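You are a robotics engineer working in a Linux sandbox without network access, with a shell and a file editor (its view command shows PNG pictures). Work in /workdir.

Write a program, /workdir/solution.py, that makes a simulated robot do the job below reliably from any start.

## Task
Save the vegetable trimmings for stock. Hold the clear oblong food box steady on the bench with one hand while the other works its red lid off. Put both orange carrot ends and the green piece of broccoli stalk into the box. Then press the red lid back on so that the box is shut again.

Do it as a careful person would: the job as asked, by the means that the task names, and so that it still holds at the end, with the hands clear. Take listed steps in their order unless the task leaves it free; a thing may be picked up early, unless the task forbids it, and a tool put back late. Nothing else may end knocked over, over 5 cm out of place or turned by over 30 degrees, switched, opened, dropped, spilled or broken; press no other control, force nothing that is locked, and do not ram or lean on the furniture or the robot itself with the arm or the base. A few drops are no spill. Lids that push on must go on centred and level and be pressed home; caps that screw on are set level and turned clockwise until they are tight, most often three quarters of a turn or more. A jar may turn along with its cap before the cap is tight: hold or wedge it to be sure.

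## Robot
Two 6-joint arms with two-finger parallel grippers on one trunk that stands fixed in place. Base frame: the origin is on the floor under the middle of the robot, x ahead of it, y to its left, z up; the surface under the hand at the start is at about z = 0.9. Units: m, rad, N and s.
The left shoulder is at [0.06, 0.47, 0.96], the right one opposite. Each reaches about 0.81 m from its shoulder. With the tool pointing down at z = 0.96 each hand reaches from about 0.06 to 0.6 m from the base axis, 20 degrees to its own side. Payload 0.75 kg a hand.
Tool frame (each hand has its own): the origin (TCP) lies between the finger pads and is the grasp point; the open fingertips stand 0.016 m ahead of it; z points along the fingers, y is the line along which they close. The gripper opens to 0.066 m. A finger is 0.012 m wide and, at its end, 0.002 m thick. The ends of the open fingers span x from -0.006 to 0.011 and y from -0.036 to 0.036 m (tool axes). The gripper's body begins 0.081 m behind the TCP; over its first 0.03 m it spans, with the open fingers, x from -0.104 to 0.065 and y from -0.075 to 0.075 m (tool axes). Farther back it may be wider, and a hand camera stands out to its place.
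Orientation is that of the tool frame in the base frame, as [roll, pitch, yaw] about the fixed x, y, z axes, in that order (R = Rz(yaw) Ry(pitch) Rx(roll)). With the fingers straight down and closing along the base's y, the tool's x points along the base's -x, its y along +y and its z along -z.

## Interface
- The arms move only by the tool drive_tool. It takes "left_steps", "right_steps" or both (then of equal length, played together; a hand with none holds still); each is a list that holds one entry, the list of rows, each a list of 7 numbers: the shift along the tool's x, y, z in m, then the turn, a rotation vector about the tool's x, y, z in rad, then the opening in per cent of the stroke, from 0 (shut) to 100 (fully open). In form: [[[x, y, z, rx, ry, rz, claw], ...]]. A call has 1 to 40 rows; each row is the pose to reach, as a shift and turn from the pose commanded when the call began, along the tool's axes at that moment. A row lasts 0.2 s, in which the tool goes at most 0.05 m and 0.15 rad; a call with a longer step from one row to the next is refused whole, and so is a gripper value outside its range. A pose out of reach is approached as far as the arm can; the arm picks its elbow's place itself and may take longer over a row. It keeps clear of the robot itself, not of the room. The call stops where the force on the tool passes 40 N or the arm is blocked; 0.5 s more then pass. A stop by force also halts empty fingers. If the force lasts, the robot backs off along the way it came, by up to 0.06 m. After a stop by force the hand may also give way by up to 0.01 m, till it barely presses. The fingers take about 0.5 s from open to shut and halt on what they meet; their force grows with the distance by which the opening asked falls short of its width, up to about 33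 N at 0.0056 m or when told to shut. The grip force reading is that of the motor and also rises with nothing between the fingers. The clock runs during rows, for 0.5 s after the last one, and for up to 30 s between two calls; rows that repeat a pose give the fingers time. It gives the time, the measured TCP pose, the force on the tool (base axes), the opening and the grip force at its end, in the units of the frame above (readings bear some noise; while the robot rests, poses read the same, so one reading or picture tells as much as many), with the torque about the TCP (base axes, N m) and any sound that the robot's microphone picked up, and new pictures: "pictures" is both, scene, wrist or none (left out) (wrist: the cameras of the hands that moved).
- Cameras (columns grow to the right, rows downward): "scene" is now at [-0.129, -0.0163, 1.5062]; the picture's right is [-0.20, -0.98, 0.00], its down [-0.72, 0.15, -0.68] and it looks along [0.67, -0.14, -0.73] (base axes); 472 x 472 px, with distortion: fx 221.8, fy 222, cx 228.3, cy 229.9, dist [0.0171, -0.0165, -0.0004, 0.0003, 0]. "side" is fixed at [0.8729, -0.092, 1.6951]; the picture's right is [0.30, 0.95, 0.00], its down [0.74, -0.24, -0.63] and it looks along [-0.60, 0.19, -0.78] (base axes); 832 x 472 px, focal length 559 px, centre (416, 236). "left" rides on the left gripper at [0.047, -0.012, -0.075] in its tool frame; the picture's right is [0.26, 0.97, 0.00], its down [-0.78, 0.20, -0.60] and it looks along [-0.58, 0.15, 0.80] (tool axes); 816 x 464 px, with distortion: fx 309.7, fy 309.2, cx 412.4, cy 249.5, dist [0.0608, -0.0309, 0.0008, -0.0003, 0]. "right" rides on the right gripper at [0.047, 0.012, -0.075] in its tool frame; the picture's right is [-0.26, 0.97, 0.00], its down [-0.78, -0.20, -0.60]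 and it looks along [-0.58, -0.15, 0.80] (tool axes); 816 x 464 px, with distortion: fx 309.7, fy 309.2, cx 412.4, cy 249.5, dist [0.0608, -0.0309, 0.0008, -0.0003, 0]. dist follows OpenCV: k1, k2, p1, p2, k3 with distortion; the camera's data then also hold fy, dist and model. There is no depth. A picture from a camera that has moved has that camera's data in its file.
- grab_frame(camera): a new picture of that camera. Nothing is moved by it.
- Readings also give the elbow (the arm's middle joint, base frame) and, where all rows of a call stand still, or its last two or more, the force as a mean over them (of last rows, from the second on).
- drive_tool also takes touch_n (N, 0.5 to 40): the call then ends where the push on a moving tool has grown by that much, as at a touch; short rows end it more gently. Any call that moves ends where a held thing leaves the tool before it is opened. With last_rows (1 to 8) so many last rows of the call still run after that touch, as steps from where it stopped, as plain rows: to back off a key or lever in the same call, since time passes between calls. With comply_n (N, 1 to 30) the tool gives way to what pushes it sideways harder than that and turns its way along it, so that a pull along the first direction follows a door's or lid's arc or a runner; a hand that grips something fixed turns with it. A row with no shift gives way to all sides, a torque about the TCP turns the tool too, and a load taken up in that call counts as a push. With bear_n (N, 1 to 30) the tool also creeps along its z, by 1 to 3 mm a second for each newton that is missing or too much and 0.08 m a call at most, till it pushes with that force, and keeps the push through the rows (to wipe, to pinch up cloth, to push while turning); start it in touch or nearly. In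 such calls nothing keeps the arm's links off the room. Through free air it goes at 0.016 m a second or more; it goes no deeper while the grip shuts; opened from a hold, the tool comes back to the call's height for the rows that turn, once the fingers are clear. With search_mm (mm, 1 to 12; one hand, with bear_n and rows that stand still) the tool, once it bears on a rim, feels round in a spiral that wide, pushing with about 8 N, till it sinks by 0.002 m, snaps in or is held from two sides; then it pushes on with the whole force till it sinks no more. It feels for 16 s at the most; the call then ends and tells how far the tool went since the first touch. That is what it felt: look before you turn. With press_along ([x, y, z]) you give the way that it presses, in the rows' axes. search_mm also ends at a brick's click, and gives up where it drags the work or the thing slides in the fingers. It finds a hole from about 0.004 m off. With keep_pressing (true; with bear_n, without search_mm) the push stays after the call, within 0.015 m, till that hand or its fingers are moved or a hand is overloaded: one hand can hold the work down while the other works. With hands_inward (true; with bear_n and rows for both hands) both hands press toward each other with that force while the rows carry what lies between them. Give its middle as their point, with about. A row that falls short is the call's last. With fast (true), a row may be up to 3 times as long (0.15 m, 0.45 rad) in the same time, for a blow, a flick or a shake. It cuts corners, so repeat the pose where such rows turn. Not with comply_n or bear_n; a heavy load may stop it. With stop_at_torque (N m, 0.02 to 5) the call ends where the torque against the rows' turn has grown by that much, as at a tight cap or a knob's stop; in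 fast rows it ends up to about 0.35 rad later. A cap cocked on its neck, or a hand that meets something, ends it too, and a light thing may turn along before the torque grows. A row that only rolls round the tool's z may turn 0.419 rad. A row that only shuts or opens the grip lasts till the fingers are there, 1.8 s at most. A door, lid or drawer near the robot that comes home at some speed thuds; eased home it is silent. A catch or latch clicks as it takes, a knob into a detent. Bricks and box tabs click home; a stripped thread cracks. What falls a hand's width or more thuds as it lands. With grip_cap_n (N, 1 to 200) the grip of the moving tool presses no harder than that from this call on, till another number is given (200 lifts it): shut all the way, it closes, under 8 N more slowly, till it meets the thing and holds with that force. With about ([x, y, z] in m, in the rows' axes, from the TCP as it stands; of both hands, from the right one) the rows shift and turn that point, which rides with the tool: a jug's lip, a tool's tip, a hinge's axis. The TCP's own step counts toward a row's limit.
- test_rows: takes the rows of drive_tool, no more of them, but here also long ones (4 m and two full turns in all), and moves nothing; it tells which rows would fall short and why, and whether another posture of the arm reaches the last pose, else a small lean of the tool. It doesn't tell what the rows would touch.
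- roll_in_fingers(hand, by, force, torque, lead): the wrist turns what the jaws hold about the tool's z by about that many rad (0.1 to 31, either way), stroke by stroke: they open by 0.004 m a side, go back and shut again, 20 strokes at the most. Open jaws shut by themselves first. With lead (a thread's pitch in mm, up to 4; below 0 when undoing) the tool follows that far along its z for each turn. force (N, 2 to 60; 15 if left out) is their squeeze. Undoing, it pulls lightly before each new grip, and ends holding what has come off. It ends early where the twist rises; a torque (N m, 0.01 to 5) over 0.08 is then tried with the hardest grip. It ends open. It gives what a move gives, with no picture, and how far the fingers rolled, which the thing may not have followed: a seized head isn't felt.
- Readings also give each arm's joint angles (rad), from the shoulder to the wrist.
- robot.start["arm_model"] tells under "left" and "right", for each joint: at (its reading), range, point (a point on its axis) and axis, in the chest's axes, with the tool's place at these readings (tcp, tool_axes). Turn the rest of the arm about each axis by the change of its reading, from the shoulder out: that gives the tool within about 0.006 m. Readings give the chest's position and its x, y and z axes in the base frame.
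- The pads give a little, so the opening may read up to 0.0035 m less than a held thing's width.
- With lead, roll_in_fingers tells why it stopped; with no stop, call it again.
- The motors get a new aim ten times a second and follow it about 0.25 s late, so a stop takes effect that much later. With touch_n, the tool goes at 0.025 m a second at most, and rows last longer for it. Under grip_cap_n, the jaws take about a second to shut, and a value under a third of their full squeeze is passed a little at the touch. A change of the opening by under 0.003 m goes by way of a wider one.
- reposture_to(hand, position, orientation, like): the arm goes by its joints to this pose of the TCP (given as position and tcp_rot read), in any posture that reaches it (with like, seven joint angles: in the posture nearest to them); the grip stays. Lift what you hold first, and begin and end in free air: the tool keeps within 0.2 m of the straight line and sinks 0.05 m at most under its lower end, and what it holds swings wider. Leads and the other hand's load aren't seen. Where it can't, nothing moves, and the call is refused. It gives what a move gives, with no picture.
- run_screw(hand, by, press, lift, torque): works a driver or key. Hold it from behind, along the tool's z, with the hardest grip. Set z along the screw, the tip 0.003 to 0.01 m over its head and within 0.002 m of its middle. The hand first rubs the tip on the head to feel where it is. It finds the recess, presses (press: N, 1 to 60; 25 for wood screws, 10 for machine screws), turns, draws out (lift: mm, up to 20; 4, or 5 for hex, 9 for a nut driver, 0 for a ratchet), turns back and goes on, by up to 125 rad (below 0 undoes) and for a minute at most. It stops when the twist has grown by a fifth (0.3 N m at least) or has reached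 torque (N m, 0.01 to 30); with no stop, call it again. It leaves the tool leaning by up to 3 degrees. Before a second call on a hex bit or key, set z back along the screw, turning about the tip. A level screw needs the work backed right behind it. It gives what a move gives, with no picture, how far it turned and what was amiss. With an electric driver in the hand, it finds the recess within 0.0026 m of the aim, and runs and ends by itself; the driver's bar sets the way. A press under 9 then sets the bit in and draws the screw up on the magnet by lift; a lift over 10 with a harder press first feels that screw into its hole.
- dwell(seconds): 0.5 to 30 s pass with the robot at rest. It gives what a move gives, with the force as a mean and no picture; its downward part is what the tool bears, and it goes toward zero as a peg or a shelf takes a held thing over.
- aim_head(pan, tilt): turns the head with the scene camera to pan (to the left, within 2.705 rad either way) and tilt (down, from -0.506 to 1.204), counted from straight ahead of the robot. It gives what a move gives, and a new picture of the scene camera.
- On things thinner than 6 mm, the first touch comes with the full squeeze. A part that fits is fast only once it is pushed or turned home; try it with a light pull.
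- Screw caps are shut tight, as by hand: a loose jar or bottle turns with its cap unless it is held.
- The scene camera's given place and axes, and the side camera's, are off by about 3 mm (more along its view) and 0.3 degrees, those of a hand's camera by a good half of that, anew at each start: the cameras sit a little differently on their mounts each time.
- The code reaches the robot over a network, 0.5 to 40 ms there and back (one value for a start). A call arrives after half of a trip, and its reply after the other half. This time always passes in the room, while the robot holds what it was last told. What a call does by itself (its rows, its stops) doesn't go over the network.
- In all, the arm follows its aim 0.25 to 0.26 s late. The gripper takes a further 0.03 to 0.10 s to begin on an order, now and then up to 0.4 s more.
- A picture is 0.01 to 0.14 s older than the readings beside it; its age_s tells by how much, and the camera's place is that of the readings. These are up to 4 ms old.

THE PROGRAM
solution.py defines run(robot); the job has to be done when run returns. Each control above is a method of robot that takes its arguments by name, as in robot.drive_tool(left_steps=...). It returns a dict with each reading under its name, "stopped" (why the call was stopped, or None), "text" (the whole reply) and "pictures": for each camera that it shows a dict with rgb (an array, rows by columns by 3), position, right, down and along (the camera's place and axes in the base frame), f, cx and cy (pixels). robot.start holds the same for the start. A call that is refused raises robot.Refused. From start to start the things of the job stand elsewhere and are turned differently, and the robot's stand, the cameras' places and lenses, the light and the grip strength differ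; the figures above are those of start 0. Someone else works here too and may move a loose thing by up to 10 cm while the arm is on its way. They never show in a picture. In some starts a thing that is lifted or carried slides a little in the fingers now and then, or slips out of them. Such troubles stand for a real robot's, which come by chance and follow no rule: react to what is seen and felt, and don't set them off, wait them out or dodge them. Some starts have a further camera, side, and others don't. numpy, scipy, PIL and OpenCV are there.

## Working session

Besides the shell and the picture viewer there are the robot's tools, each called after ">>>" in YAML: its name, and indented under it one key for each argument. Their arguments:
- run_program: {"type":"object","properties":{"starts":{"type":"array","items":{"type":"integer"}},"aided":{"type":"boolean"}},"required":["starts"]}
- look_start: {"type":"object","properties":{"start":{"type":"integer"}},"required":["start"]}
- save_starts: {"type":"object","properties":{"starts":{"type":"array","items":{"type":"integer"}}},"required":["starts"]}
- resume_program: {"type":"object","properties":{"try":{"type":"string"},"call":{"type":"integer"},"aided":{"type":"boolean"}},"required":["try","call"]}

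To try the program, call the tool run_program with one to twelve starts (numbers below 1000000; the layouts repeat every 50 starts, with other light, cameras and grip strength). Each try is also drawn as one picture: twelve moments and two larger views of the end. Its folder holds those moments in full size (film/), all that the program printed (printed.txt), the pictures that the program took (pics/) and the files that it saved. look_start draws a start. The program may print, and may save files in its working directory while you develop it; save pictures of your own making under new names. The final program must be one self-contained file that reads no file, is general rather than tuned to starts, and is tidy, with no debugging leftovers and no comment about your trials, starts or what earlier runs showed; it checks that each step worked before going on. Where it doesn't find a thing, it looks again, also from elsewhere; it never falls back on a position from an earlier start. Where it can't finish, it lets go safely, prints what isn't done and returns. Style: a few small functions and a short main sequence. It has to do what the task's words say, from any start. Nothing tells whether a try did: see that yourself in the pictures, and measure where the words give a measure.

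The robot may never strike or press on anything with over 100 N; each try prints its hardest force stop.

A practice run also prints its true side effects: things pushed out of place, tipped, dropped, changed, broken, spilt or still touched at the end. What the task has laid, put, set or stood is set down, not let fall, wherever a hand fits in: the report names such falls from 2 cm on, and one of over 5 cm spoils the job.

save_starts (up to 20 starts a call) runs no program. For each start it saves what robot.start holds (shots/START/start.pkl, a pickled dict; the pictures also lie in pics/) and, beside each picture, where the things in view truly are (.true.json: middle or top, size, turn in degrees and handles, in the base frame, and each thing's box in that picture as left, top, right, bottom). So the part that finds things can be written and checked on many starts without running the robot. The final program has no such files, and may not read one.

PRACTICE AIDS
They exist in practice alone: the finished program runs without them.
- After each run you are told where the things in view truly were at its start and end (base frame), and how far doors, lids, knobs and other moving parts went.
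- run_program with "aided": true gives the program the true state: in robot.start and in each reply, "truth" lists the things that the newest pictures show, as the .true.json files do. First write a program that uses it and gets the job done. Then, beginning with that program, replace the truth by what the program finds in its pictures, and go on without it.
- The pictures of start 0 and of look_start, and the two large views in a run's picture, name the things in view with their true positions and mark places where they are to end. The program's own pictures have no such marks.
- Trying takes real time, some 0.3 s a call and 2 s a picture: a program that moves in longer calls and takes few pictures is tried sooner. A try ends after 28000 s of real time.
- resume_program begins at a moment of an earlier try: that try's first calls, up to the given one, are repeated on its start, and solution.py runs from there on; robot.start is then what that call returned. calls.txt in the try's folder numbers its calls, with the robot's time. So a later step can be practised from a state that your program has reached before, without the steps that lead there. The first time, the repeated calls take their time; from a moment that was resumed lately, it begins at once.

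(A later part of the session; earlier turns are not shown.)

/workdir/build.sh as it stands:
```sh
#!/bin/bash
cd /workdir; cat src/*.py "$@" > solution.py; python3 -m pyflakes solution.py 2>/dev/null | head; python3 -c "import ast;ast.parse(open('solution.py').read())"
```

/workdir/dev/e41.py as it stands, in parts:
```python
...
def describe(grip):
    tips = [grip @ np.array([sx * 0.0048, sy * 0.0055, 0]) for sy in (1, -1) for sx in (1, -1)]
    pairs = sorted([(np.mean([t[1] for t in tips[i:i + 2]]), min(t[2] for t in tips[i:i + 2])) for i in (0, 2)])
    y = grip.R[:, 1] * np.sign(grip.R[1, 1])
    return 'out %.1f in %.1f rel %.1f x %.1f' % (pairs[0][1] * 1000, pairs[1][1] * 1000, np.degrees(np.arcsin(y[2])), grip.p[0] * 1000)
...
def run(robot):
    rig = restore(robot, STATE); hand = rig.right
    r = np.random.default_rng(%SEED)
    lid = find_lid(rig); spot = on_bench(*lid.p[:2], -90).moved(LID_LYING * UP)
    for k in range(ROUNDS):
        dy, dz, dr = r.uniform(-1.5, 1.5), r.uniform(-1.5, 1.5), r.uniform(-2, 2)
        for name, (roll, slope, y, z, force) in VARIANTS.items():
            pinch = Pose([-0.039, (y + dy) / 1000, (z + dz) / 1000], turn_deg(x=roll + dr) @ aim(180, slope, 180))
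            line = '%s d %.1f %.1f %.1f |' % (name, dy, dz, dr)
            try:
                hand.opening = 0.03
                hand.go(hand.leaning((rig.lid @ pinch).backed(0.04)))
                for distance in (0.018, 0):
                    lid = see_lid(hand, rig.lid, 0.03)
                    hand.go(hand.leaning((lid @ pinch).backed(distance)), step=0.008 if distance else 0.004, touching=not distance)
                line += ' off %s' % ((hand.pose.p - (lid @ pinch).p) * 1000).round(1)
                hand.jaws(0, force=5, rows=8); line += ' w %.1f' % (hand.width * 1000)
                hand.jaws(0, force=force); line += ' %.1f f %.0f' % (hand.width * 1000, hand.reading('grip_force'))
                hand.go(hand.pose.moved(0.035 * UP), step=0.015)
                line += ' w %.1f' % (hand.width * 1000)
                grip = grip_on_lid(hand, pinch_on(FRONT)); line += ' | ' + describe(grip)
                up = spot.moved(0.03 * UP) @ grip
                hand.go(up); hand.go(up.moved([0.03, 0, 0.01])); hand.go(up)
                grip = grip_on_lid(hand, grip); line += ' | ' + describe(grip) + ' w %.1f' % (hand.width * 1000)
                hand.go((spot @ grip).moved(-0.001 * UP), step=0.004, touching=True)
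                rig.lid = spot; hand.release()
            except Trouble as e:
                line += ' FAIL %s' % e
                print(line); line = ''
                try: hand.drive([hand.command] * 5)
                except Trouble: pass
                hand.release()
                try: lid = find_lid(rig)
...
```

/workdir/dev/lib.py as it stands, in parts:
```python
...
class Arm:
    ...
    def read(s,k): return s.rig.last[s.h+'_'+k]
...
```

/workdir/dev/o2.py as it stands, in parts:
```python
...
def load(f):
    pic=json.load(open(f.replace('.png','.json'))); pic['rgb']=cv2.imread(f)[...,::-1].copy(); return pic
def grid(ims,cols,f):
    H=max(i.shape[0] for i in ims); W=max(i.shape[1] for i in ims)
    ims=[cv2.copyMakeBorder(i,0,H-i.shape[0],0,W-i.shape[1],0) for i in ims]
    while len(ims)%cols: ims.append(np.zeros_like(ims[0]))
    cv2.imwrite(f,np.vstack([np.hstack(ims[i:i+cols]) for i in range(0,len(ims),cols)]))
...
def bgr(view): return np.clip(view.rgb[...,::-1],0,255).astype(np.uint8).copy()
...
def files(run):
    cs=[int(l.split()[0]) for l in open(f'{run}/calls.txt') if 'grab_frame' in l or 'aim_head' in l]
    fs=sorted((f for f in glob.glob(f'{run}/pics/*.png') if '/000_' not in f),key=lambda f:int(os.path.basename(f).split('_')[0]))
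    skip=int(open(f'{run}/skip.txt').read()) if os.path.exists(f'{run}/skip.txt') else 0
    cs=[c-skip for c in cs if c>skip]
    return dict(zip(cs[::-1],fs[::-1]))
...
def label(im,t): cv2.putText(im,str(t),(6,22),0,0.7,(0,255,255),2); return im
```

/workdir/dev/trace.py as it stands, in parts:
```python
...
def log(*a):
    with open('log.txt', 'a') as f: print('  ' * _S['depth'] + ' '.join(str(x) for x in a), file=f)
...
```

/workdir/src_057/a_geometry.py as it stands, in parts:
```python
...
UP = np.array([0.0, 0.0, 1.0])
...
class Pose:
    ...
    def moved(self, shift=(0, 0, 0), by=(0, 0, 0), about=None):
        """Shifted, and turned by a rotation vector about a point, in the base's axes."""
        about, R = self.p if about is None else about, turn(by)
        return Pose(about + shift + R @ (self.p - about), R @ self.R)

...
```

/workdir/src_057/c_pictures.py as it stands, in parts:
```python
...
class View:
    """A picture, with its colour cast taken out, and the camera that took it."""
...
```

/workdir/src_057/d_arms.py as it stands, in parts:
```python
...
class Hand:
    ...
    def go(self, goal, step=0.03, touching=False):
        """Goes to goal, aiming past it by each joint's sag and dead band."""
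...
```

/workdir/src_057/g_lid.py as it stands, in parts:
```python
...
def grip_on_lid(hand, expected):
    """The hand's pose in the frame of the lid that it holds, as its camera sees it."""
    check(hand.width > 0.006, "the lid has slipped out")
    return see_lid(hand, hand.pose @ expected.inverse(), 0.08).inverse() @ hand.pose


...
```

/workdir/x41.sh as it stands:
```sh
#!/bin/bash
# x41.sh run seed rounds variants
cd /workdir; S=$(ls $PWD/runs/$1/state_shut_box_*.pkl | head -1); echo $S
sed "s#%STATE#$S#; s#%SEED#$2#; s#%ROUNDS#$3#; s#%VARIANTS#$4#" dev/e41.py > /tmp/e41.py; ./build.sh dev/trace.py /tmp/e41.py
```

>>> resume_program:
  try: "runs/056_start318"
  call: 183
  aided: true

```text
start 318: the program ran to its end; ended at 610 s after 259 calls; force stops 0; side effects: none; picture: runs/062_start318/film.png
truly, at the start (base frame, m): food box middle [0.31, -0.182, 0.93], turned -90.0 degrees; carrot end middle [0.439, -0.155, 0.908], turned 133.0 degrees; broccoli stalk middle [0.309, -0.019, 0.909], turned 1.0 degrees; carrot end middle [0.399, -0.06, 0.908], turned 103.0 degrees; lid middle [0.31, -0.182, 0.959], turned -90.0 degrees; worn scouring pad middle [0.55, 0.45, 0.905]; sponge middle [0.535, 0.258, 0.916]; coffee mug middle [0.53, -0.472, 0.947], turned 110.0 degrees
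truly, at the end (base frame, m): food box middle [0.31, -0.188, 0.93], turned -89.0 degrees; carrot end middle [0.305, -0.152, 0.912], turned 88.0 degrees; broccoli stalk middle [0.302, -0.187, 0.913], turned 1.0 degrees; carrot end middle [0.306, -0.224, 0.912], turned 44.0 degrees; lid middle [0.32, -0.422, 0.918], turned -88.0 degrees; coffee mug middle [0.53, -0.472, 0.947], turned 110.0 degrees; worn scouring pad middle [0.55, 0.45, 0.905]; saucepan middle [0.647, -0.418, 0.949], turned 115.0 degrees; sponge middle [0.535, 0.258, 0.916]; saucepan lid middle [0.682, -0.493, 1.015], turned 115.0 degrees
truly, parts that move: left cupboard door turns from 0 (shut) to 95 (open) degrees: 0 at the start, 0 to 0 on the way, 0 at the end; dial turns from 0 (shut) to 355 (open) degrees: 0 at the start, 0 to 0 on the way, 0 at the end
b16 d 0.0 1.4 -1.4 | off [0.1 0.7 0.1] w 11.8 11.2 f 14 w 11.1 | out -4.3 in -4.1 rel 1.1 x -39.4 | out -3.6 in -3.4 rel 0.7 x -39.2 w 11.1
r25 d 0.0 1.4 -1.4 | off [ 0.9 -0.6  1.6] w 11.6 10.6 f 33 w 10.6 | out -4.1 in -3.8 rel 1.2 x -37.9 | out -3.5 in -3.3 rel 0.9 x -37.7 w 10.6
r25f d 0.0 1.4 -1.4 | off [ 0.4 -1.1 -1.1] w 11.8 11.3 f 15 w 11.2 | out -4.5 in -4.3 rel 1.4 x -37.0 | out -3.8 in -3.6 rel 1.1 x -36.8 w 11.2
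r20 d 0.0 1.4 -1.4 | off [0.7 0.2 1. ] w 11.5 11.1 f 33 w 11.1 | out -4.2 in -3.8 rel 2.2 x -38.3 | out -3.7 in -3.4 rel 1.8 x -38.2 w 10.9
b16 d 1.3 -0.6 -0.3 | off [ 0.6 -0.3  0.8] w 19.2 11.5 f 15 w 11.3 | out -4.3 in -3.7 rel 3.3 x -38.1 | out -3.7 in -3.1 rel 3.0 x -37.9 w 11.3
r25 d 1.3 -0.6 -0.3 | off [1.6 0.1 2.5] w 11.6 10.8 f 33 w 10.8 | out -4.2 in -3.8 rel 2.0 x -37.4 | out -4.0 in -3.6 rel 2.0 x -37.3 w 10.8
r25f d 1.3 -0.6 -0.3 | off [0.4 0.6 0.5] w 11.5 11.3 f 15 w 11.3 | out -4.6 in -4.2 rel 2.4 x -37.4 | out -4.1 in -3.6 rel 2.2 x -37.1 w 11.3
r20 d 1.3 -0.6 -0.3 | off [1.1 0.2 2.3] w 11.2 10.8 f 30 w 10.8 | out -4.3 in -4.6 rel -1.5 x -37.9 | out -3.1 in -3.6 rel -2.3 x -37.7 w 10.8
b16 d 1.0 -0.3 0.2 | off [ 0.9 -0.1  0.6] w 19.7 12.9 f 14 w 11.5 | out -3.5 in -2.4 rel 5.8 x -38.5 | out -3.6 in -2.4 rel 5.9 x -38.5 w 11.5
r25 d 1.0 -0.3 0.2 | off [ 0.2 -1.4  1.3] w 11.8 11.1 f 32 w 11.1 | out -4.6 in -4.0 rel 3.0 x -37.0 | out -4.1 in -3.6 rel 2.8 x -36.8 w 11.1
r25f d 1.0 -0.3 0.2 | off [-0.5 -0.7  0.3] w 11.9 11.3 f 16 w 11.3 | out -4.6 in -4.0 rel 2.9 x -37.0 | out -4.2 in -3.7 rel 2.8 x -36.9 w 11.3
r20 d 1.0 -0.3 0.2 | off [1.3 0.2 2. ] w 11.8 10.8 f 33 w 10.8 | out -4.7 in -4.6 rel 0.8 x -37.8 | out -3.8 in -3.7 rel 0.3 x -37.6 w 10.8
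b16 d -1.4 0.8 0.2 | off [-1.2 -0.2  0.2] w 11.6 11.3 f 16 w 0.0 FAIL the lid has slipped out
r25 d -1.4 0.8 0.2 | off [-0.2  0.4  0.1] w 0.0 0.0 f 0 w 0.0 FAIL the lid has slipped out
r25f d -1.4 0.8 0.2 | off [-0.1  0.1 -0.3] w 0.0 0.0 f 4 w 0.0 FAIL the lid has slipped out
r20 d -1.4 0.8 0.2 | off [-0.1  0.4  1.3] w 11.3 10.6 f 33 w 10.6 | out -4.3 in -4.1 rel 1.1 x -39.1 | out -3.6 in -3.5 rel 0.7 x -39.1 w 10.6
```

```bash
cd /workdir; tail -95 runs/062_start318/log.txt | cut -c1-200 | sed 's/TRUE.*| lid/TRUE lid/' | head -75
```

```text
= fit_lid [ 312.7 -422.7  971.2] y-88.9 t22.8 
= grip_on_lid [-37.  -43.5  -2.3] y-178.4 t24.8 
   [176] TRUE lid [ 320 -424  948] y-89 t1
[176] look right
= fit_lid [ 318.6 -425.1  957.5] y-89.9 t0.7 
= grip_on_lid [-36.9 -43.5  -1.9] y-178.4 t24.9 
[177] go right [ 273. -388.  924.] off [-1.  -0.   1.6] [-0.1 -0.2 -0. ] q [2.44 0.44 1.12 1.38] w 0.0113
[178] jaws right 0.0203 {} -> 0.0202 0.2
[179] go right [ 269. -408.  969.] off [-1.   0.8  0.3] [ 0.1 -0.3  0.1] q [2.34 0.4  1.33 1.38] w 0.0203
   [181] TRUE lid [ 318 -423  918] y-88 t0
[181] look right
= fit_lid [ 317.3 -424.6  928. ] y-88.5 t0.5 
[182] go right [ 266. -394.  934.] off [-1.9 -0.2 -1.5] [ 0.3 -0.1 -0.2] q [2.62 0.55 0.98 1.14] w 0.0302
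[183] look right
= fit_lid [ 317.2 -424.7  928.6] y-88.7 t0.6 
[184] go right [ 271. -387.  919.] off [1.3 0.2 2. ] [ 0.  -0.2  0.1] q [2.63 0.57 0.89 1.15] w 0.0302
[185] jaws right 0 {'force': 5, 'rows': 8} -> 0.0118 4.4
[186] jaws right 0 {'force': 200} -> 0.0108 32.8
   [188] TRUE lid [ 318 -421  963] y-88 t20
[188] look right
= fit_lid [ 313.9 -422.5  972.1] y-88.1 t19.2 
= grip_on_lid [-37.8 -43.5  -2.7] y-179.5 t24.7 
   [192] TRUE lid [ 319 -423  948] y-89 t1
[192] look right
= fit_lid [ 317.9 -424.2  957.5] y-89.8 t0.4 
= grip_on_lid [-37.6 -43.4  -1.8] y-179.6 t24.7 
[193] go right [ 273. -387.  924.] off [-0.6 -0.1  2. ] [ 0.3 -0.2  0. ] q [2.41 0.44 1.16 1.4 ] w 0.0106
[194] jaws right 0.0196 {} -> 0.0196 0.0
[195] go right [ 271. -408.  969.] off [-0.4  0.1 -0.2] [ 0.4 -0.2 -0.2] q [2.31 0.41 1.35 1.39] w 0.0197
   [197] TRUE lid [ 323 -418  918] y-78 t0
[197] look right
= fit_lid [ 322.8 -418.5  927.5] y-78.0 t0.6 
[198] go right [ 267. -398.  938.] off [-0.5  1.3 -0.5] [-0.   0.3 -0.2] q [2.49 0.51 1.13 1.02] w 0.0297
[199] look right
= fit_lid [ 322.6 -418.8  928.1] y-77.9 t0.9 
[200] go right [ 270. -390.  922.] off [-1.2 -0.2  0.2] [ 0.  -0.1  0.2] q [2.53 0.52 1.05 1.  ] w 0.0297
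[201] jaws right 0 {'force': 5, 'rows': 8} -> 0.0116 6.6
[202] jaws right 0 {'force': 16} -> 0.0113 15.5
!! TROUBLE the lid has slipped out
   [204] ** stopped in row 1 (right hand): the held thing left the tool; the commanded pose is now the measured one []
[205] jaws right 0.009 {} -> 0.0081 0.0
[206] go right [ 261. -412. 1002.] off [ 0.  -1.2 -4.1] [-0.1 -0.2 -0.6] q [2.35 0.46 1.37 1.04] w 0.0081
   [209] TRUE lid [ 319 -414  918] y-67 t0
= spot_lid [ 311.2 -406.2  938.9] y-65.7 t2.6 
[211] look right
= fit_lid [ 317.6 -415.1  927.5] y-68.0 t2.5 
[213] look right
= fit_lid [ 318.  -415.7  928. ] y-67.9 t0.9 
[214] go right [ 254. -408.  932.] off [-0.9 -0.1 -1.2] [ 0.4  0.5 -0.5] q [2.58 0.62 1.17 0.57] w 0.03
[215] look right
= fit_lid [ 318.  -415.9  928.2] y-68.2 t0.8 
[216] go right [ 258. -398.  917.] off [-0.2  0.4  0.1] [-0.1 -0.2  0.2] q [2.62 0.65 1.08 0.56] w 0.03
[217] jaws right 0 {'force': 5, 'rows': 8} -> 0.0 0.1
[218] jaws right 0 {'force': 200} -> 0.0 0.0
!! TROUBLE the lid has slipped out
[221] jaws right 0.009 {} -> 0.008 0.0
[222] go right [ 247. -423.  994.] off [-0.1  0.2  0.8] [ 0.1  0.1 -0.3] q [2.42 0.57 1.43 0.64] w 0.008
   [225] TRUE lid [ 335 -405  918] y-68 t0
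= spot_lid [ 325.  -395.5  940.5] y-66.0 t2.6 
[227] look right
= fit_lid [ 333.  -406.1  927.7] y-68.5 t1.8 
[229] look right
= fit_lid [ 333.5 -406.2  928.4] y-68.6 t0.8 
[230] go right [ 270. -397.  933.] off [-0.6 -0.8 -1.5] [-0.1  0.5 -0.3] q [2.54 0.62 1.12 0.64] w 0.0297
[231] look right
= fit_lid [ 333.6 -406.3  928.7] y-68.9 t0.8 
[232] go right [ 273. -388.  918.] off [-0.1  0.1 -0.3] [0.3 0.1 0.3] q [2.58 0.67 1.02 0.61] w 0.0297
[233] jaws right 0 {'force': 5, 'rows': 8} -> 0.0 3.6
[234] jaws right 0 {'force': 18} -> 0.0 4.0
!! TROUBLE the lid has slipped out
[237] jaws right 0.009 {} -> 0.008 0.0
[238] go right [ 262. -412.  995.] off [ 0.2 -0.4 -0. ] [0.3 0.1 0. ] q [2.4  0.58 1.38 0.69] w 0.008
   [241] TRUE lid [ 349 -402  918] y-74 t0
= spot_lid [ 338.5 -393.3  940.9] y-71.2 t3.2 
[243] look right
```

```bash
cd /workdir && cat > t57.py <<'E'
import re,sys,glob,numpy as np
R=[]
for run in sorted(glob.glob('runs/04[3-9]_*')+glob.glob('runs/05*')):
    if not glob.glob(run+'/log.txt'): continue
    L=open(run+'/log.txt').read().split('\n')
    for i,l in enumerate(L):
        if '> pinch_lid' not in l: continue
        kind='loose' if 't28.9' in l else 'shut'
        j=next((k for k in range(i+1,len(L)) if 'jaws right 0 {}' in L[k] or 'TROUBLE' in L[k]),None)
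        if j is None or 'TROUBLE' in L[j] or kind!='shut': continue
        w1=float(L[j-1].split()[-2]) if 'jaws' in L[j-1] else np.nan; w2,f2=map(float,L[j].split()[-2:])
        e=next((k for k in range(j+1,len(L)) if 'jaws right' in L[k] or 'TROUBLE' in L[k]),len(L)-1)
        g=[np.array(re.search(r'\[([^]]*)\]',x).group(1).split(),float)[2] for x in L[j:e] if '= grip_on_lid' in x]
        n=sum('shove' in x for x in L[j:e])
        if len(g)>1: R.append((f2,g[0],g[-1],n))
R=np.array(R)
for lo,hi in ((19,23),(23,27),(27,31),(31,35)):
    a=R[(R[:,0]>lo)&(R[:,0]<=hi)]; print(lo,hi,len(a),a.mean(0).round(2),a.max(0))
E
python3 t57.py
python3 - <<'E'
s=open('/workdir/dev/e41.py').read()
s=s.replace("(roll, slope, y, z, force)","(roll, slope, y, z, force, opening)").replace("hand.opening = 0.03","hand.opening = opening")
s=s.replace("r.uniform(-1.5, 1.5), r.uniform(-1.5, 1.5), r.uniform(-2, 2)","(-2, 2, 2, -2, 0)[k % 5], (2, 2, -2, -2, 0)[k % 5], r.uniform(-2, 2)")
s=s.replace("""                up = spot.moved(0.03 * UP) @ grip
                hand.go(up); hand.go(up.moved([0.03, 0, 0.01])); hand.go(up)
                grip = grip_on_lid(hand, grip); line += ' | ' + describe(grip) + ' w %.1f' % (hand.width * 1000)
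""","""                hand.go(spot.moved(0.015 * UP) @ grip); line += ' w %.1f' % (hand.width * 1000)
""")
open('/workdir/dev/e41.py','w').write(s)
E
./x41.sh 056_start318 1 5 "dict(r23=(23,65,-45,-11,200,.036), r23f=(23,65,-45,-11,22,.036))"
```

```text
19 23 7 [21.47 -1.39 -0.69  5.29] [23.  -1.   0.8  6. ]
23 27 7 [24.71 -1.39 -0.47  5.57] [26.2  0.9  1.4  6. ]
27 31 20 [29.23 -1.12 -0.07  5.55] [31.   1.1  2.   6. ]
31 35 21 [33.01 -1.35 -0.4   5.71] [33.3  1.6  2.6  7. ]
/workdir/runs/056_start318/state_shut_box_183.pkl
```

>>> resume_program:
  try: "runs/056_start318"
  call: 183

```text
start 318: the program ran to its end; ended at 487 s after 148 calls; force stops 0; side effects: none; picture: runs/063_start318/film.png
truly, at the start (base frame, m): food box middle [0.31, -0.182, 0.93], turned -90.0 degrees; carrot end middle [0.439, -0.155, 0.908], turned 133.0 degrees; broccoli stalk middle [0.309, -0.019, 0.909], turned 1.0 degrees; carrot end middle [0.399, -0.06, 0.908], turned 103.0 degrees; lid middle [0.31, -0.182, 0.959], turned -90.0 degrees; worn scouring pad middle [0.55, 0.45, 0.905]; sponge middle [0.535, 0.258, 0.916]; coffee mug middle [0.53, -0.472, 0.947], turned 110.0 degrees
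truly, at the end (base frame, m): food box middle [0.31, -0.188, 0.93], turned -89.0 degrees; carrot end middle [0.305, -0.152, 0.912], turned 88.0 degrees; broccoli stalk middle [0.302, -0.187, 0.913], turned 1.0 degrees; carrot end middle [0.306, -0.224, 0.912], turned 44.0 degrees; lid middle [0.326, -0.404, 0.918], turned -65.0 degrees; coffee mug middle [0.53, -0.472, 0.947], turned 110.0 degrees; worn scouring pad middle [0.55, 0.45, 0.905]; saucepan lid middle [0.682, -0.493, 1.015], turned 115.0 degrees; saucepan middle [0.647, -0.418, 0.949], turned 115.0 degrees; sponge middle [0.535, 0.258, 0.916]; plastic tumbler middle [0.715, -0.302, 0.946], turned -90.0 degrees
truly, parts that move: left cupboard door turns from 0 (shut) to 95 (open) degrees: 0 at the start, 0 to 0 on the way, 0 at the end
r23 d -2.0 2.0 0.0 | off [0.4 0.3 0.4] w 11.5 10.6 f 33 w 10.6 | out -4.0 in -3.8 rel 1.0 x -39.2 w 10.6
r23f d -2.0 2.0 0.0 | off [-0.8 -0.1  0.5] w 11.8 11.1 f 18 w 12.5 | out 17.1 in 21.2 rel 21.5 x -38.9 FAIL a move was stopped in row 2 (right hand): the held thing left the tool; the commanded pose is now the measured one
r23 d 2.0 2.0 1.8 | off [ 0.5  0.9 -0.2] w 25.1 11.1 f 33 w 11.1 | out -2.6 in -1.4 rel 6.2 x -39.9 w 11.1
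r23f d 2.0 2.0 1.8 | off [ 0.6  1.2 -0.2] w 24.1 20.3 f 18 w 12.3 | out -3.7 in -3.6 rel 0.8 x -41.7 w 12.0
r23 d 2.0 -2.0 -1.4 | off [ 2.3 -0.5  3.9] w 21.8 10.6 f 32 w 10.6 | out -4.9 in -4.8 rel 0.8 x -36.8 w 10.6
r23f d 2.0 -2.0 -1.4 | off [2.3 1.  4.1] w 21.1 13.0 f 14 w 11.3 | out -4.2 in -3.4 rel 4.4 x -37.5 w 11.3
r23 d -2.0 -2.0 1.8 | off [1.4 0.5 3.1] w 11.8 11.1 f 32 w 11.1 | out -4.3 in -3.8 rel 2.5 x -37.5 w 11.1
r23f d -2.0 -2.0 1.8 | off [1.3 0.1 3.4] w 11.8 11.3 f 19 w 11.2 | out -4.2 in -3.7 rel 2.6 x -37.8 w 11.2
r23 d 0.0 0.0 -0.8 | off [1.  0.3 2.4] w 21.6 11.1 f 33 w 11.1 | out -3.8 in -3.1 rel 3.9 x -38.2 FAIL a move was stopped in row 1 (right hand): the held thing left the tool; the commanded pose is now the measured one
r23f d 0.0 0.0 -0.8 | off [1.7 0.1 2. ] w 19.7 10.9 f 21 w 12.5 | out -1.7 in -0.2 rel 7.7 x -37.7 FAIL a move was stopped in row 2 (right hand): the held thing left the tool; the commanded pose is now the measured one
```

```bash
cd /workdir && grep -n -E 'look|grip_on|jaws|\*\*' runs/063_start318/log.txt | cut -c1-150 | sed -n '1,24p;75,110p'; cat show.py; ls runs/063_start318/pics | head -50
```

```text
2:[3] look right
4:[5] look right
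7:[7] look right
10:[9] jaws right 0 {'force': 5, 'rows': 8} -> 0.0115 5.5
11:[10] jaws right 0 {'force': 200} -> 0.0106 32.6
12:[12] look right
14:= grip_on_lid [-39.2 -43.4  -1.9] y-179.0 t24.9 
16:[15] jaws right 0.0196 {} -> 0.0197 0.1
18:[18] look right
21:[20] look right
24:[22] jaws right 0 {'force': 5, 'rows': 8} -> 0.0118 4.5
25:[23] jaws right 0 {'force': 22} -> 0.0111 18.3
26:[25] look right
28:= grip_on_lid [-38.9 -37.2  21.1] y179.1 t32.8 
29:   [26] ** stopped in row 2 (right hand): the held thing left the tool; the commanded pose is now the measured one []
30:[28] jaws right 0.009 {} -> 0.008 0.1
33:[34] look right
35:[36] look right
38:[38] look right
41:[40] jaws right 0 {'force': 5, 'rows': 8} -> 0.0251 6.1
42:[41] jaws right 0 {'force': 200} -> 0.0111 33.2
43:[43] look right
45:= grip_on_lid [-39.9 -43.2  -0. ] y-179.3 t25.6 
47:[46] jaws right 0.0201 {} -> 0.02 0.2
147:   [140] ** stopped in row 2 (right hand): the held thing left the tool; the commanded pose is now the measured one []
148:[142] jaws right 0.009 {} -> 0.008 0.1
151:[148] look right
exec(open('/workdir/dev/o2.py').read())
# show.py out cols scale run:call ...
ims=[]
for a in sys.argv[4:]:
    r,cs=a.split(':'); r=glob.glob(f'runs/{r}')[0]; V=views(r)
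    for c in cs.split(','):
        f=files(r)[int(c)]
        v=mkview(V[int(c)]) if int(c) in V else View(load(f)); im=bgr(v)
        for k in(CARROT,STALK):
            for th in find_things(v,k,BENCH): dots(im,v,th.pose@k.points,(255,0,0))
        d=V.get(int(c))
        if d and d['box'] and not d['shut']: dots(im,v,Pose(*d['box'])@box_edges(0)[0],(0,0,255))
        sc=float(sys.argv[3]); ims.append(label(cv2.resize(im,None,fx=sc,fy=sc,interpolation=cv2.INTER_AREA if sc<1 else cv2.INTER_CUBIC),r[5:]+' '+c))
grid(ims,int(sys.argv[2]),sys.argv[1])
215_scene.json
215_scene.png
216_scene.json
216_scene.png
218_right.json
218_right.png
220_right.json
220_right.png
222_right.json
222_right.png
228_right.json
228_right.png
234_right.json
234_right.png
236_right.json
236_right.png
242_right.json
242_right.png
249_scene.json
249_scene.png
251_right.json
251_right.png
253_right.json
253_right.png
255_right.json
255_right.png
261_right.json
261_right.png
267_right.json
267_right.png
269_right.json
269_right.png
275_right.json
275_right.png
281_right.json
281_right.png
283_right.json
283_right.png
289_right.json
289_right.png
295_right.json
295_right.png
297_right.json
297_right.png
303_right.json
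303_right.png
309_right.json
309_right.png
311_right.json
311_right.png
```

```bash
cd /workdir && python3 - <<'E'
exec(open('/workdir/dev/o2.py').read())
r='runs/063_start318'; F=files(r); ks=sorted(F); print(ks)
L=open(r+'/log.txt').read().split('\n')
import re
calls=[int(re.search(r'\[(\d+)\]',L[i-2]).group(1)) for i,l in enumerate(L) if '= grip_on_lid' in l and 'look' in L[i-2]]
print(calls)
ims=[]
for c in calls:
    f=F.get(c+183) or F.get(c)
    im=bgr(View(load(f)))[20:400,150:700]
    ims.append(label(im.copy(),str(c)))
grid(ims,3,'v/a.png')
E
```

```text
[183, 184, 186, 188, 190, 195, 201, 203, 208, 215, 217, 219, 221, 226, 232, 234, 239, 245, 247, 252, 258, 260, 265, 271, 273, 278, 284, 286, 291, 297, 299, 304, 311, 313, 315, 317, 322, 329, 331]
[12, 25, 43, 56, 69, 82, 95, 108, 121, 139]
```

View /workdir/v/a.png

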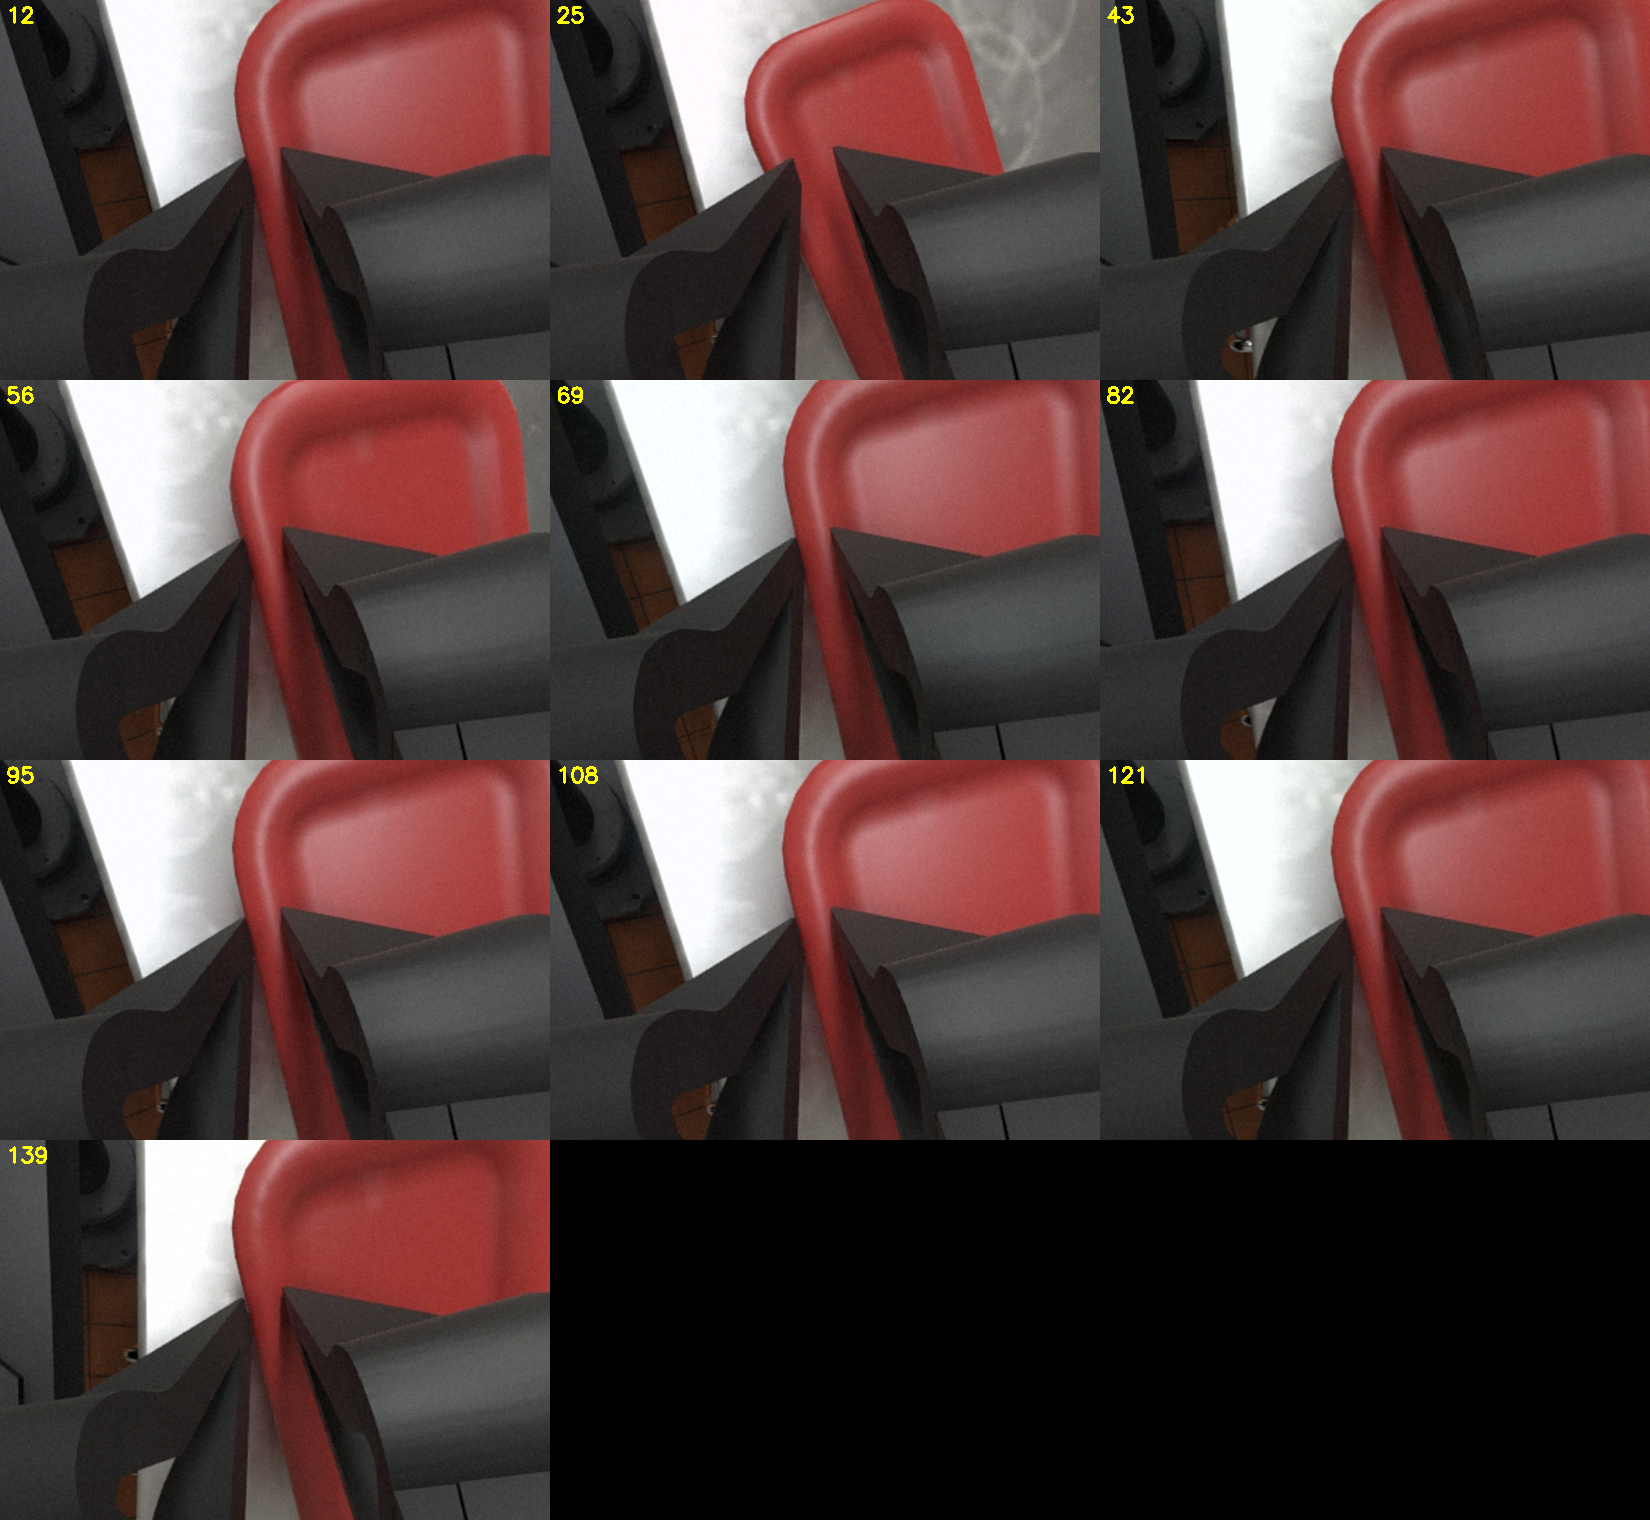

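```bash
cd /workdir; ./x41.sh 057_start354 1 5 "dict(r23=(23,65,-45,-11,200,.036), r22=(22,65,-47,-10.5,200,.034), base=(15,65,-44.5,-6,200,.03))"
```

```text
/workdir/runs/057_start354/state_shut_box_190.pkl
```

>>> resume_program:
  try: "runs/057_start354"
  call: 190

```text
start 354: the program ran to its end; ended at 566 s after 201 calls; force stops 0; side effects: none; picture: runs/064_start354/film.png
truly, at the start (base frame, m): food box middle [0.36, -0.124, 0.93], turned -90.0 degrees; carrot end middle [0.574, -0.11, 0.908], turned 153.0 degrees; broccoli stalk middle [0.499, 0.1, 0.909], turned -18.0 degrees; carrot end middle [0.421, 0.086, 0.908], turned -92.0 degrees; lid middle [0.36, -0.124, 0.959], turned -90.0 degrees; worn scouring pad middle [0.6, 0.5, 0.905]; sponge middle [0.585, 0.316, 0.916]
truly, at the end (base frame, m): food box middle [0.356, -0.123, 0.93], turned -91.0 degrees; carrot end middle [0.345, -0.161, 0.912], turned 119.0 degrees; broccoli stalk middle [0.348, -0.121, 0.913], turned -1.0 degrees; carrot end middle [0.341, -0.087, 0.912], turned -134.0 degrees; lid middle [0.379, -0.347, 0.918], turned -88.0 degrees; coffee mug middle [0.58, -0.414, 0.947], turned 110.0 degrees; saucepan middle [0.697, -0.359, 0.949], turned 115.0 degrees; saucepan lid middle [0.732, -0.434, 1.015], turned 115.0 degrees; worn scouring pad middle [0.6, 0.5, 0.905]; sponge middle [0.585, 0.316, 0.916]; plastic tumbler middle [0.765, -0.244, 0.946], turned -90.0 degrees
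truly, parts that move: dial turns from 0 (shut) to 355 (open) degrees: 0 at the start, 0 to 0 on the way, 0 at the end; top drawer slides from 0 (shut) to 420 (open) mm: 0 at the start, 0 to 0 on the way, 0 at the end; left cupboard door turns from 0 (shut) to 95 (open) degrees: 0 at the start, 0 to 0 on the way, 0 at the end; middle drawer slides from 0 (shut) to 420 (open) mm: 0 at the start, 0 to 0 on the way, 0 at the end
r23 d -2.0 2.0 0.0 | off [ 0.  -0.2  0.4] w 11.4 10.7 f 33 w 10.7 | out -3.5 in -3.4 rel 0.6 x -38.0 w 10.7
r22 d -2.0 2.0 0.0 | off [0.2 0.1 0.4] w 11.5 10.7 f 34 w 10.7 | out -3.6 in -3.3 rel 1.5 x -38.9 w 10.7
base d -2.0 2.0 0.0 | off [ 0.5 -0.3 -0.8] w 11.8 11.0 f 33 w 11.0 | out -3.5 in -2.9 rel 3.1 x -39.8 w 11.0
r23 d 2.0 2.0 1.8 | off [0.1 0.2 0.2] w 22.0 10.7 f 33 w 0.0 FAIL the lid has slipped out
r22 d 2.0 2.0 1.8 | off [ 0.4 -0.4 -0.4] w 11.4 10.7 f 33 w 10.7 | out -4.2 in -3.9 rel 1.5 x -36.7 w 10.7
base d 2.0 2.0 1.8 | off [ 0.8 -0.4  0.4] w 18.6 11.3 f 33 w 11.0 | out -2.8 in -1.5 rel 6.6 x -39.7 w 11.0
r23 d 2.0 -2.0 -1.4 | off [-0.2 -0.3  4.3] w 11.3 10.8 f 33 w 10.8 | out -4.3 in -4.2 rel 0.3 x -36.5 w 10.8
r22 d 2.0 -2.0 -1.4 | off [2.  0.3 4.4] w 11.5 10.8 f 33 w 10.8 | out -4.0 in -4.1 rel -0.6 x -37.4 w 10.8
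base d 2.0 -2.0 -1.4 | off [ 1.7 -0.4  3.2] w 19.0 10.7 f 34 w 10.7 | out -3.7 in -3.8 rel -0.4 x -37.3 w 10.7
r23 d -2.0 -2.0 1.8 | off [ 0.1 -0.4 -0.2] w 11.8 11.0 f 31 w 11.0 | out -4.1 in -3.5 rel 3.1 x -37.3 w 11.0
r22 d -2.0 -2.0 1.8 | off [ 0.2 -0.1 -0.3] w 11.8 11.0 f 32 w 11.0 | out -4.1 in -3.7 rel 2.1 x -36.5 w 11.0
base d -2.0 -2.0 1.8 | off [ 0.4 -0.5  2. ] w 11.4 10.7 f 33 w 10.7 | out -6.3 in -6.6 rel -1.5 x -38.6 w 10.7
r23 d 0.0 0.0 -0.8 | off [ 1.2 -0.9  2.2] w 11.8 10.8 f 33 w 10.8 | out -4.2 in -4.0 rel 0.7 x -36.8 w 10.8
r22 d 0.0 0.0 -0.8 | off [ 0.7 -0.2  2.8] w 11.4 10.7 f 33 w 10.7 | out -3.7 in -3.8 rel -0.4 x -37.8 w 10.7
base d 0.0 0.0 -0.8 | off [ 0.6 -0.6  1.4] w 17.2 10.7 f 33 w 10.7 | out -3.6 in -3.7 rel -0.4 x -38.2 w 10.7
```

```bash
cd /workdir && ./x41.sh 057_start355 2 10 "dict(A=(22,65,-45.5,-10.5,200,.03), B=(22,65,-47.5,-10.5,200,.034))"
```

```text
/workdir/runs/057_start355/state_shut_box_180.pkl
```

>>> resume_program:
  try: "runs/057_start355"
  call: 180

```text
start 355: the program ran to its end; ended at 632 s after 272 calls; force stops 0; side effects: none; picture: runs/065_start355/film.png
truly, at the start (base frame, m): food box middle [0.31, -0.183, 0.93], turned -90.0 degrees; carrot end middle [0.476, -0.167, 0.908], turned -33.0 degrees; broccoli stalk middle [0.399, 0.079, 0.909], turned -65.0 degrees; carrot end middle [0.376, -0.052, 0.908], turned 65.0 degrees; lid middle [0.31, -0.183, 0.959], turned -90.0 degrees; worn scouring pad middle [0.55, 0.45, 0.905]; sponge middle [0.535, 0.257, 0.916]; coffee mug middle [0.53, -0.473, 0.947], turned 110.0 degrees
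truly, at the end (base frame, m): food box middle [0.312, -0.188, 0.93], turned -89.0 degrees; carrot end middle [0.307, -0.145, 0.912], turned -79.0 degrees; broccoli stalk middle [0.318, -0.19, 0.913], turned 88.0 degrees; carrot end middle [0.305, -0.233, 0.912], turned 20.0 degrees; lid middle [0.328, -0.424, 0.918], turned -88.0 degrees; coffee mug middle [0.53, -0.473, 0.947], turned 110.0 degrees; worn scouring pad middle [0.55, 0.45, 0.905]; saucepan middle [0.647, -0.418, 0.949], turned 115.0 degrees; saucepan lid middle [0.682, -0.493, 1.015], turned 115.0 degrees; sponge middle [0.535, 0.257, 0.916]
truly, parts that move: dial turns from 0 (shut) to 355 (open) degrees: 0 at the start, 0 to 0 on the way, 0 at the end; top drawer slides from 0 (shut) to 420 (open) mm: 0 at the start, 0 to 0 on the way, 0 at the end; left cupboard door turns from 0 (shut) to 95 (open) degrees: 0 at the start, 0 to 0 on the way, 0 at the end; middle drawer slides from 0 (shut) to 420 (open) mm: 0 at the start, 0 to 0 on the way, 0 at the end
A d -2.0 2.0 -1.0 | off [0.4 0.1 2.1] w 11.3 10.7 f 33 w 10.7 | out -4.6 in -4.5 rel 0.2 x -39.4 w 10.7
B d -2.0 2.0 -1.0 | off [1.1 0.2 1.2] w 11.5 10.7 f 33 w 0.0 FAIL the lid has slipped out
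A d 2.0 2.0 -0.8 | off [0.1 0.2 1.7] w 11.3 10.7 f 33 w 10.7 | out -5.3 in -5.1 rel 0.9 x -38.1 w 10.7
B d 2.0 2.0 -0.8 | off [0.6 0.2 1.2] w 11.8 10.7 f 33 w 10.7 | out -4.9 in -4.8 rel 0.6 x -39.4 w 10.7
A d 2.0 -2.0 1.3 | off [1.2 0.3 0.6] w 11.8 11.1 f 33 w 10.9 | out -4.2 in -3.9 rel 1.5 x -37.9 w 10.7
B d 2.0 -2.0 1.3 | off [ 2.3 -0.2  4.4] w 11.5 10.9 f 33 w 10.7 | out -3.8 in -3.6 rel 1.2 x -38.1 w 10.7
A d -2.0 -2.0 -1.6 | off [-0.4 -0.8  0.2] w 11.8 10.7 f 33 w 10.7 | out -5.6 in -5.5 rel 0.4 x -37.8 w 10.7
B d -2.0 -2.0 -1.6 | off [-0.6 -0.2  0.1] w 11.5 10.7 f 33 w 10.7 | out -5.7 in -5.6 rel 0.8 x -39.3 w 10.7
A d 0.0 0.0 0.4 | off [ 0.5 -0.3  3.2] w 11.3 10.7 f 33 w 10.7 | out -4.8 in -4.6 rel 1.1 x -37.8 w 10.7
B d 0.0 0.0 0.4 | off [0.7 1.  2. ] w 11.5 10.7 f 33 w 10.7 | out -4.2 in -4.0 rel 0.9 x -40.3 w 10.7
A d -2.0 2.0 0.9 | off [ 0.9 -0.1  1.4] w 11.1 10.7 f 29 w 0.0 FAIL the lid has slipped out
B d -2.0 2.0 0.9 | off [0.3 0.5 1. ] w 11.8 10.7 f 33 w 10.7 | out -4.0 in -3.7 rel 1.7 x -40.0 w 10.7
A d 2.0 2.0 -1.2 | off [0.9 0.2 1.8] w 19.7 10.9 f 33 w 10.9 | out -4.7 in -4.1 rel 3.1 x -38.0 w 10.9
B d 2.0 2.0 -1.2 | off [2.3 0.4 1.7] w 11.3 10.7 f 33 w 0.0 FAIL the lid has slipped out
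A d 2.0 -2.0 -1.8 | off [0.5 1.5 1.3] w 11.5 10.9 f 33 w 10.7 | out -5.7 in -5.6 rel 0.6 x -38.4 w 10.7
B d 2.0 -2.0 -1.8 | off [ 3.1 -1.   4.6] w 11.8 10.7 f 32 w 10.7 | out -6.1 in -6.0 rel 0.7 x -37.2 w 10.7
A d -2.0 -2.0 -0.9 | off [-0.2  0.5  0.9] w 11.5 10.7 f 33 w 10.7 | out -5.7 in -5.6 rel 0.4 x -38.1 w 10.7
B d -2.0 -2.0 -0.9 | off [-0.1  0.7  0.2] w 11.8 10.7 f 33 w 10.7 | out -4.6 in -4.5 rel 0.4 x -37.0 w 10.7
A d 0.0 0.0 0.6 | off [0.3 0.1 3.2] w 11.1 10.7 f 33 w 10.7 | out -4.7 in -4.5 rel 1.1 x -38.1 w 10.7
B d 0.0 0.0 0.6 | off [0.3 0.1 2.4] w 11.8 10.7 f 33 w 10.7 | out -4.9 in -4.7 rel 1.0 x -38.4 w 10.7
```

```bash
cd /workdir && sed -n 1,40p runs/065_start355/log.txt | cut -c1-170; sed -n 196,210p runs/065_start355/calls.txt; head -3 runs/065_start355/calls.txt
cat > solution.py <<'E'
import numpy as np
from scipy.spatial.transform import Rotation as Ro
def run(robot):
    def show(tag,r):
        T=[t for t in r.get('truth',[]) if t['name']=='lid']
        print(tag,round(r['time'],1),r['stopped'],r['right_position'],r['right_tcp_rot'],r['right_grip_width'],r['right_grip_force'],[(t['centre'],t['yaw'],t['tilt']) for t in T])
    Z=[0,0,0,0,0,0,0]
    show('before',{**robot.start,**robot.grab_frame(camera='right'),'stopped':None})
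    r=robot.drive_tool(right_steps=[[Z]*8],grip_cap_n=5,pictures='wrist'); show('soft',r)
    r=robot.drive_tool(right_steps=[[Z]*3],grip_cap_n=200,pictures='wrist'); show('hard',r)
    R=Ro.from_euler('xyz',r['right_tcp_rot']).as_matrix(); up=R.T@[0,0,0.004]
    for k in range(6):
        r=robot.drive_tool(right_steps=[[[*up.tolist(),0,0,0,0]]],pictures='wrist'); show('up',r)
E
```

```text
= spot_lid [ 317.4 -418.3  937. ] y-87.4 t2.3 
[3] look right
= fit_lid [ 324.7 -424.6  926.1] y-90.0 t1.5 
[5] look right
= fit_lid [ 324.4 -424.7  926.6] y-90.5 t0.6 
[6] go right [ 271. -393.  934.] off [-0.4  1.  -1. ] [0.2 0.5 0.1] q [2.62 0.62 0.95 1.13] w 0.03
[7] look right
= fit_lid [ 325.1 -423.7  926.9] y-90.0 t0.5 
[8] go right [ 278. -385.  918.] off [0.4 0.1 2.1] [ 0.  -0.5  0. ] q [2.64 0.65 0.85 1.11] w 0.03
[9] jaws right 0 {'force': 5, 'rows': 8} -> 0.0113 7.4
[10] jaws right 0 {'force': 200} -> 0.0107 33.4
[12] look right
= fit_lid [ 316.1 -424.7  973. ] y-91.1 t21.3 
= grip_on_lid [-39.4 -43.8  -2.5] y-179.4 t24.9 
[14] go right [ 281. -385.  923.] off [-0.2  1.   2.5] [0.2 0.  0.6] q [2.39 0.51 1.15 1.34] w 0.0107
[15] jaws right 0.0197 {} -> 0.0197 0.1
[16] go right [ 280. -405.  967.] off [ 1.2 -0.8 -0.4] [-0.   0.3 -0.1] q [2.28 0.46 1.34 1.35] w 0.0197
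[18] look right
= fit_lid [ 327.3 -425.4  927.8] y-90.2 t0.3 
[19] go right [ 272. -394.  935.] off [-1.6  0.4 -1.2] [0.2 0.2 0. ] q [2.62 0.62 0.95 1.11] w 0.0336
[20] look right
= fit_lid [ 327.3 -425.   927. ] y-90.2 t0.4 
[21] go right [ 278. -386.  919.] off [1.1 0.2 1.2] [-0.  -0.4 -0.1] q [2.64 0.65 0.84 1.11] w 0.0336
[22] jaws right 0 {'force': 5, 'rows': 8} -> 0.0115 3.8
[23] jaws right 0 {'force': 200} -> 0.0107 32.6
!! TROUBLE the lid has slipped out
   [25] ** stopped in row 1 (right hand): the held thing left the tool; the commanded pose is now the measured one []
[26] jaws right 0.009 {} -> 0.008 0.0
[27] go right [ 264. -406.  999.] off [-0.9 -1.4 -1.7] [-0.4 -0.3 -0.3] q [2.47 0.55 1.21 1.19] w 0.008
= spot_lid [ 319.4 -406.1  939.9] y-81.4 t3.3 
[32] look right
= fit_lid [ 330.8 -412.   924.1] y-84.9 t2.2 
[34] look right
= fit_lid [ 329.1 -413.2  926.3] y-85.3 t0.5 
[35] go right [ 277. -386.  933.] off [ 0.5  0.2 -0.9] [ 0.3  0.6 -0.1] q [2.59 0.64 0.95 1.04] w 0.0296
[36] look right
= fit_lid [ 329.6 -412.6  927.2] y-84.8 t0.6 
[37] go right [ 283. -378.  918.] off [0.1 0.2 1.7] [-0.2 -0.5 -0.2] q [2.61 0.66 0.85 1.03] w 0.0298
[38] jaws right 0 {'force': 5, 'rows': 8} -> 0.0113 7.2
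[39] jaws right 0 {'force': 200} -> 0.0107 32.9
196 283.1 s drive_tool
197 284.5 s drive_tool
198 284.5 s grab_frame
199 286.0 s drive_tool
200 286.0 s grab_frame
201 287.9 s drive_tool
202 291.6 s drive_tool
203 292.8 s drive_tool
204 294.4 s drive_tool
205 295.1 s drive_tool
206 296.4 s drive_tool
207 298.4 s drive_tool
208 299.1 s drive_tool
209 303.6 s drive_tool
210 303.7 s grab_frame
1 2.2 s drive_tool
2 2.2 s grab_frame
3 4.9 s drive_tool
```

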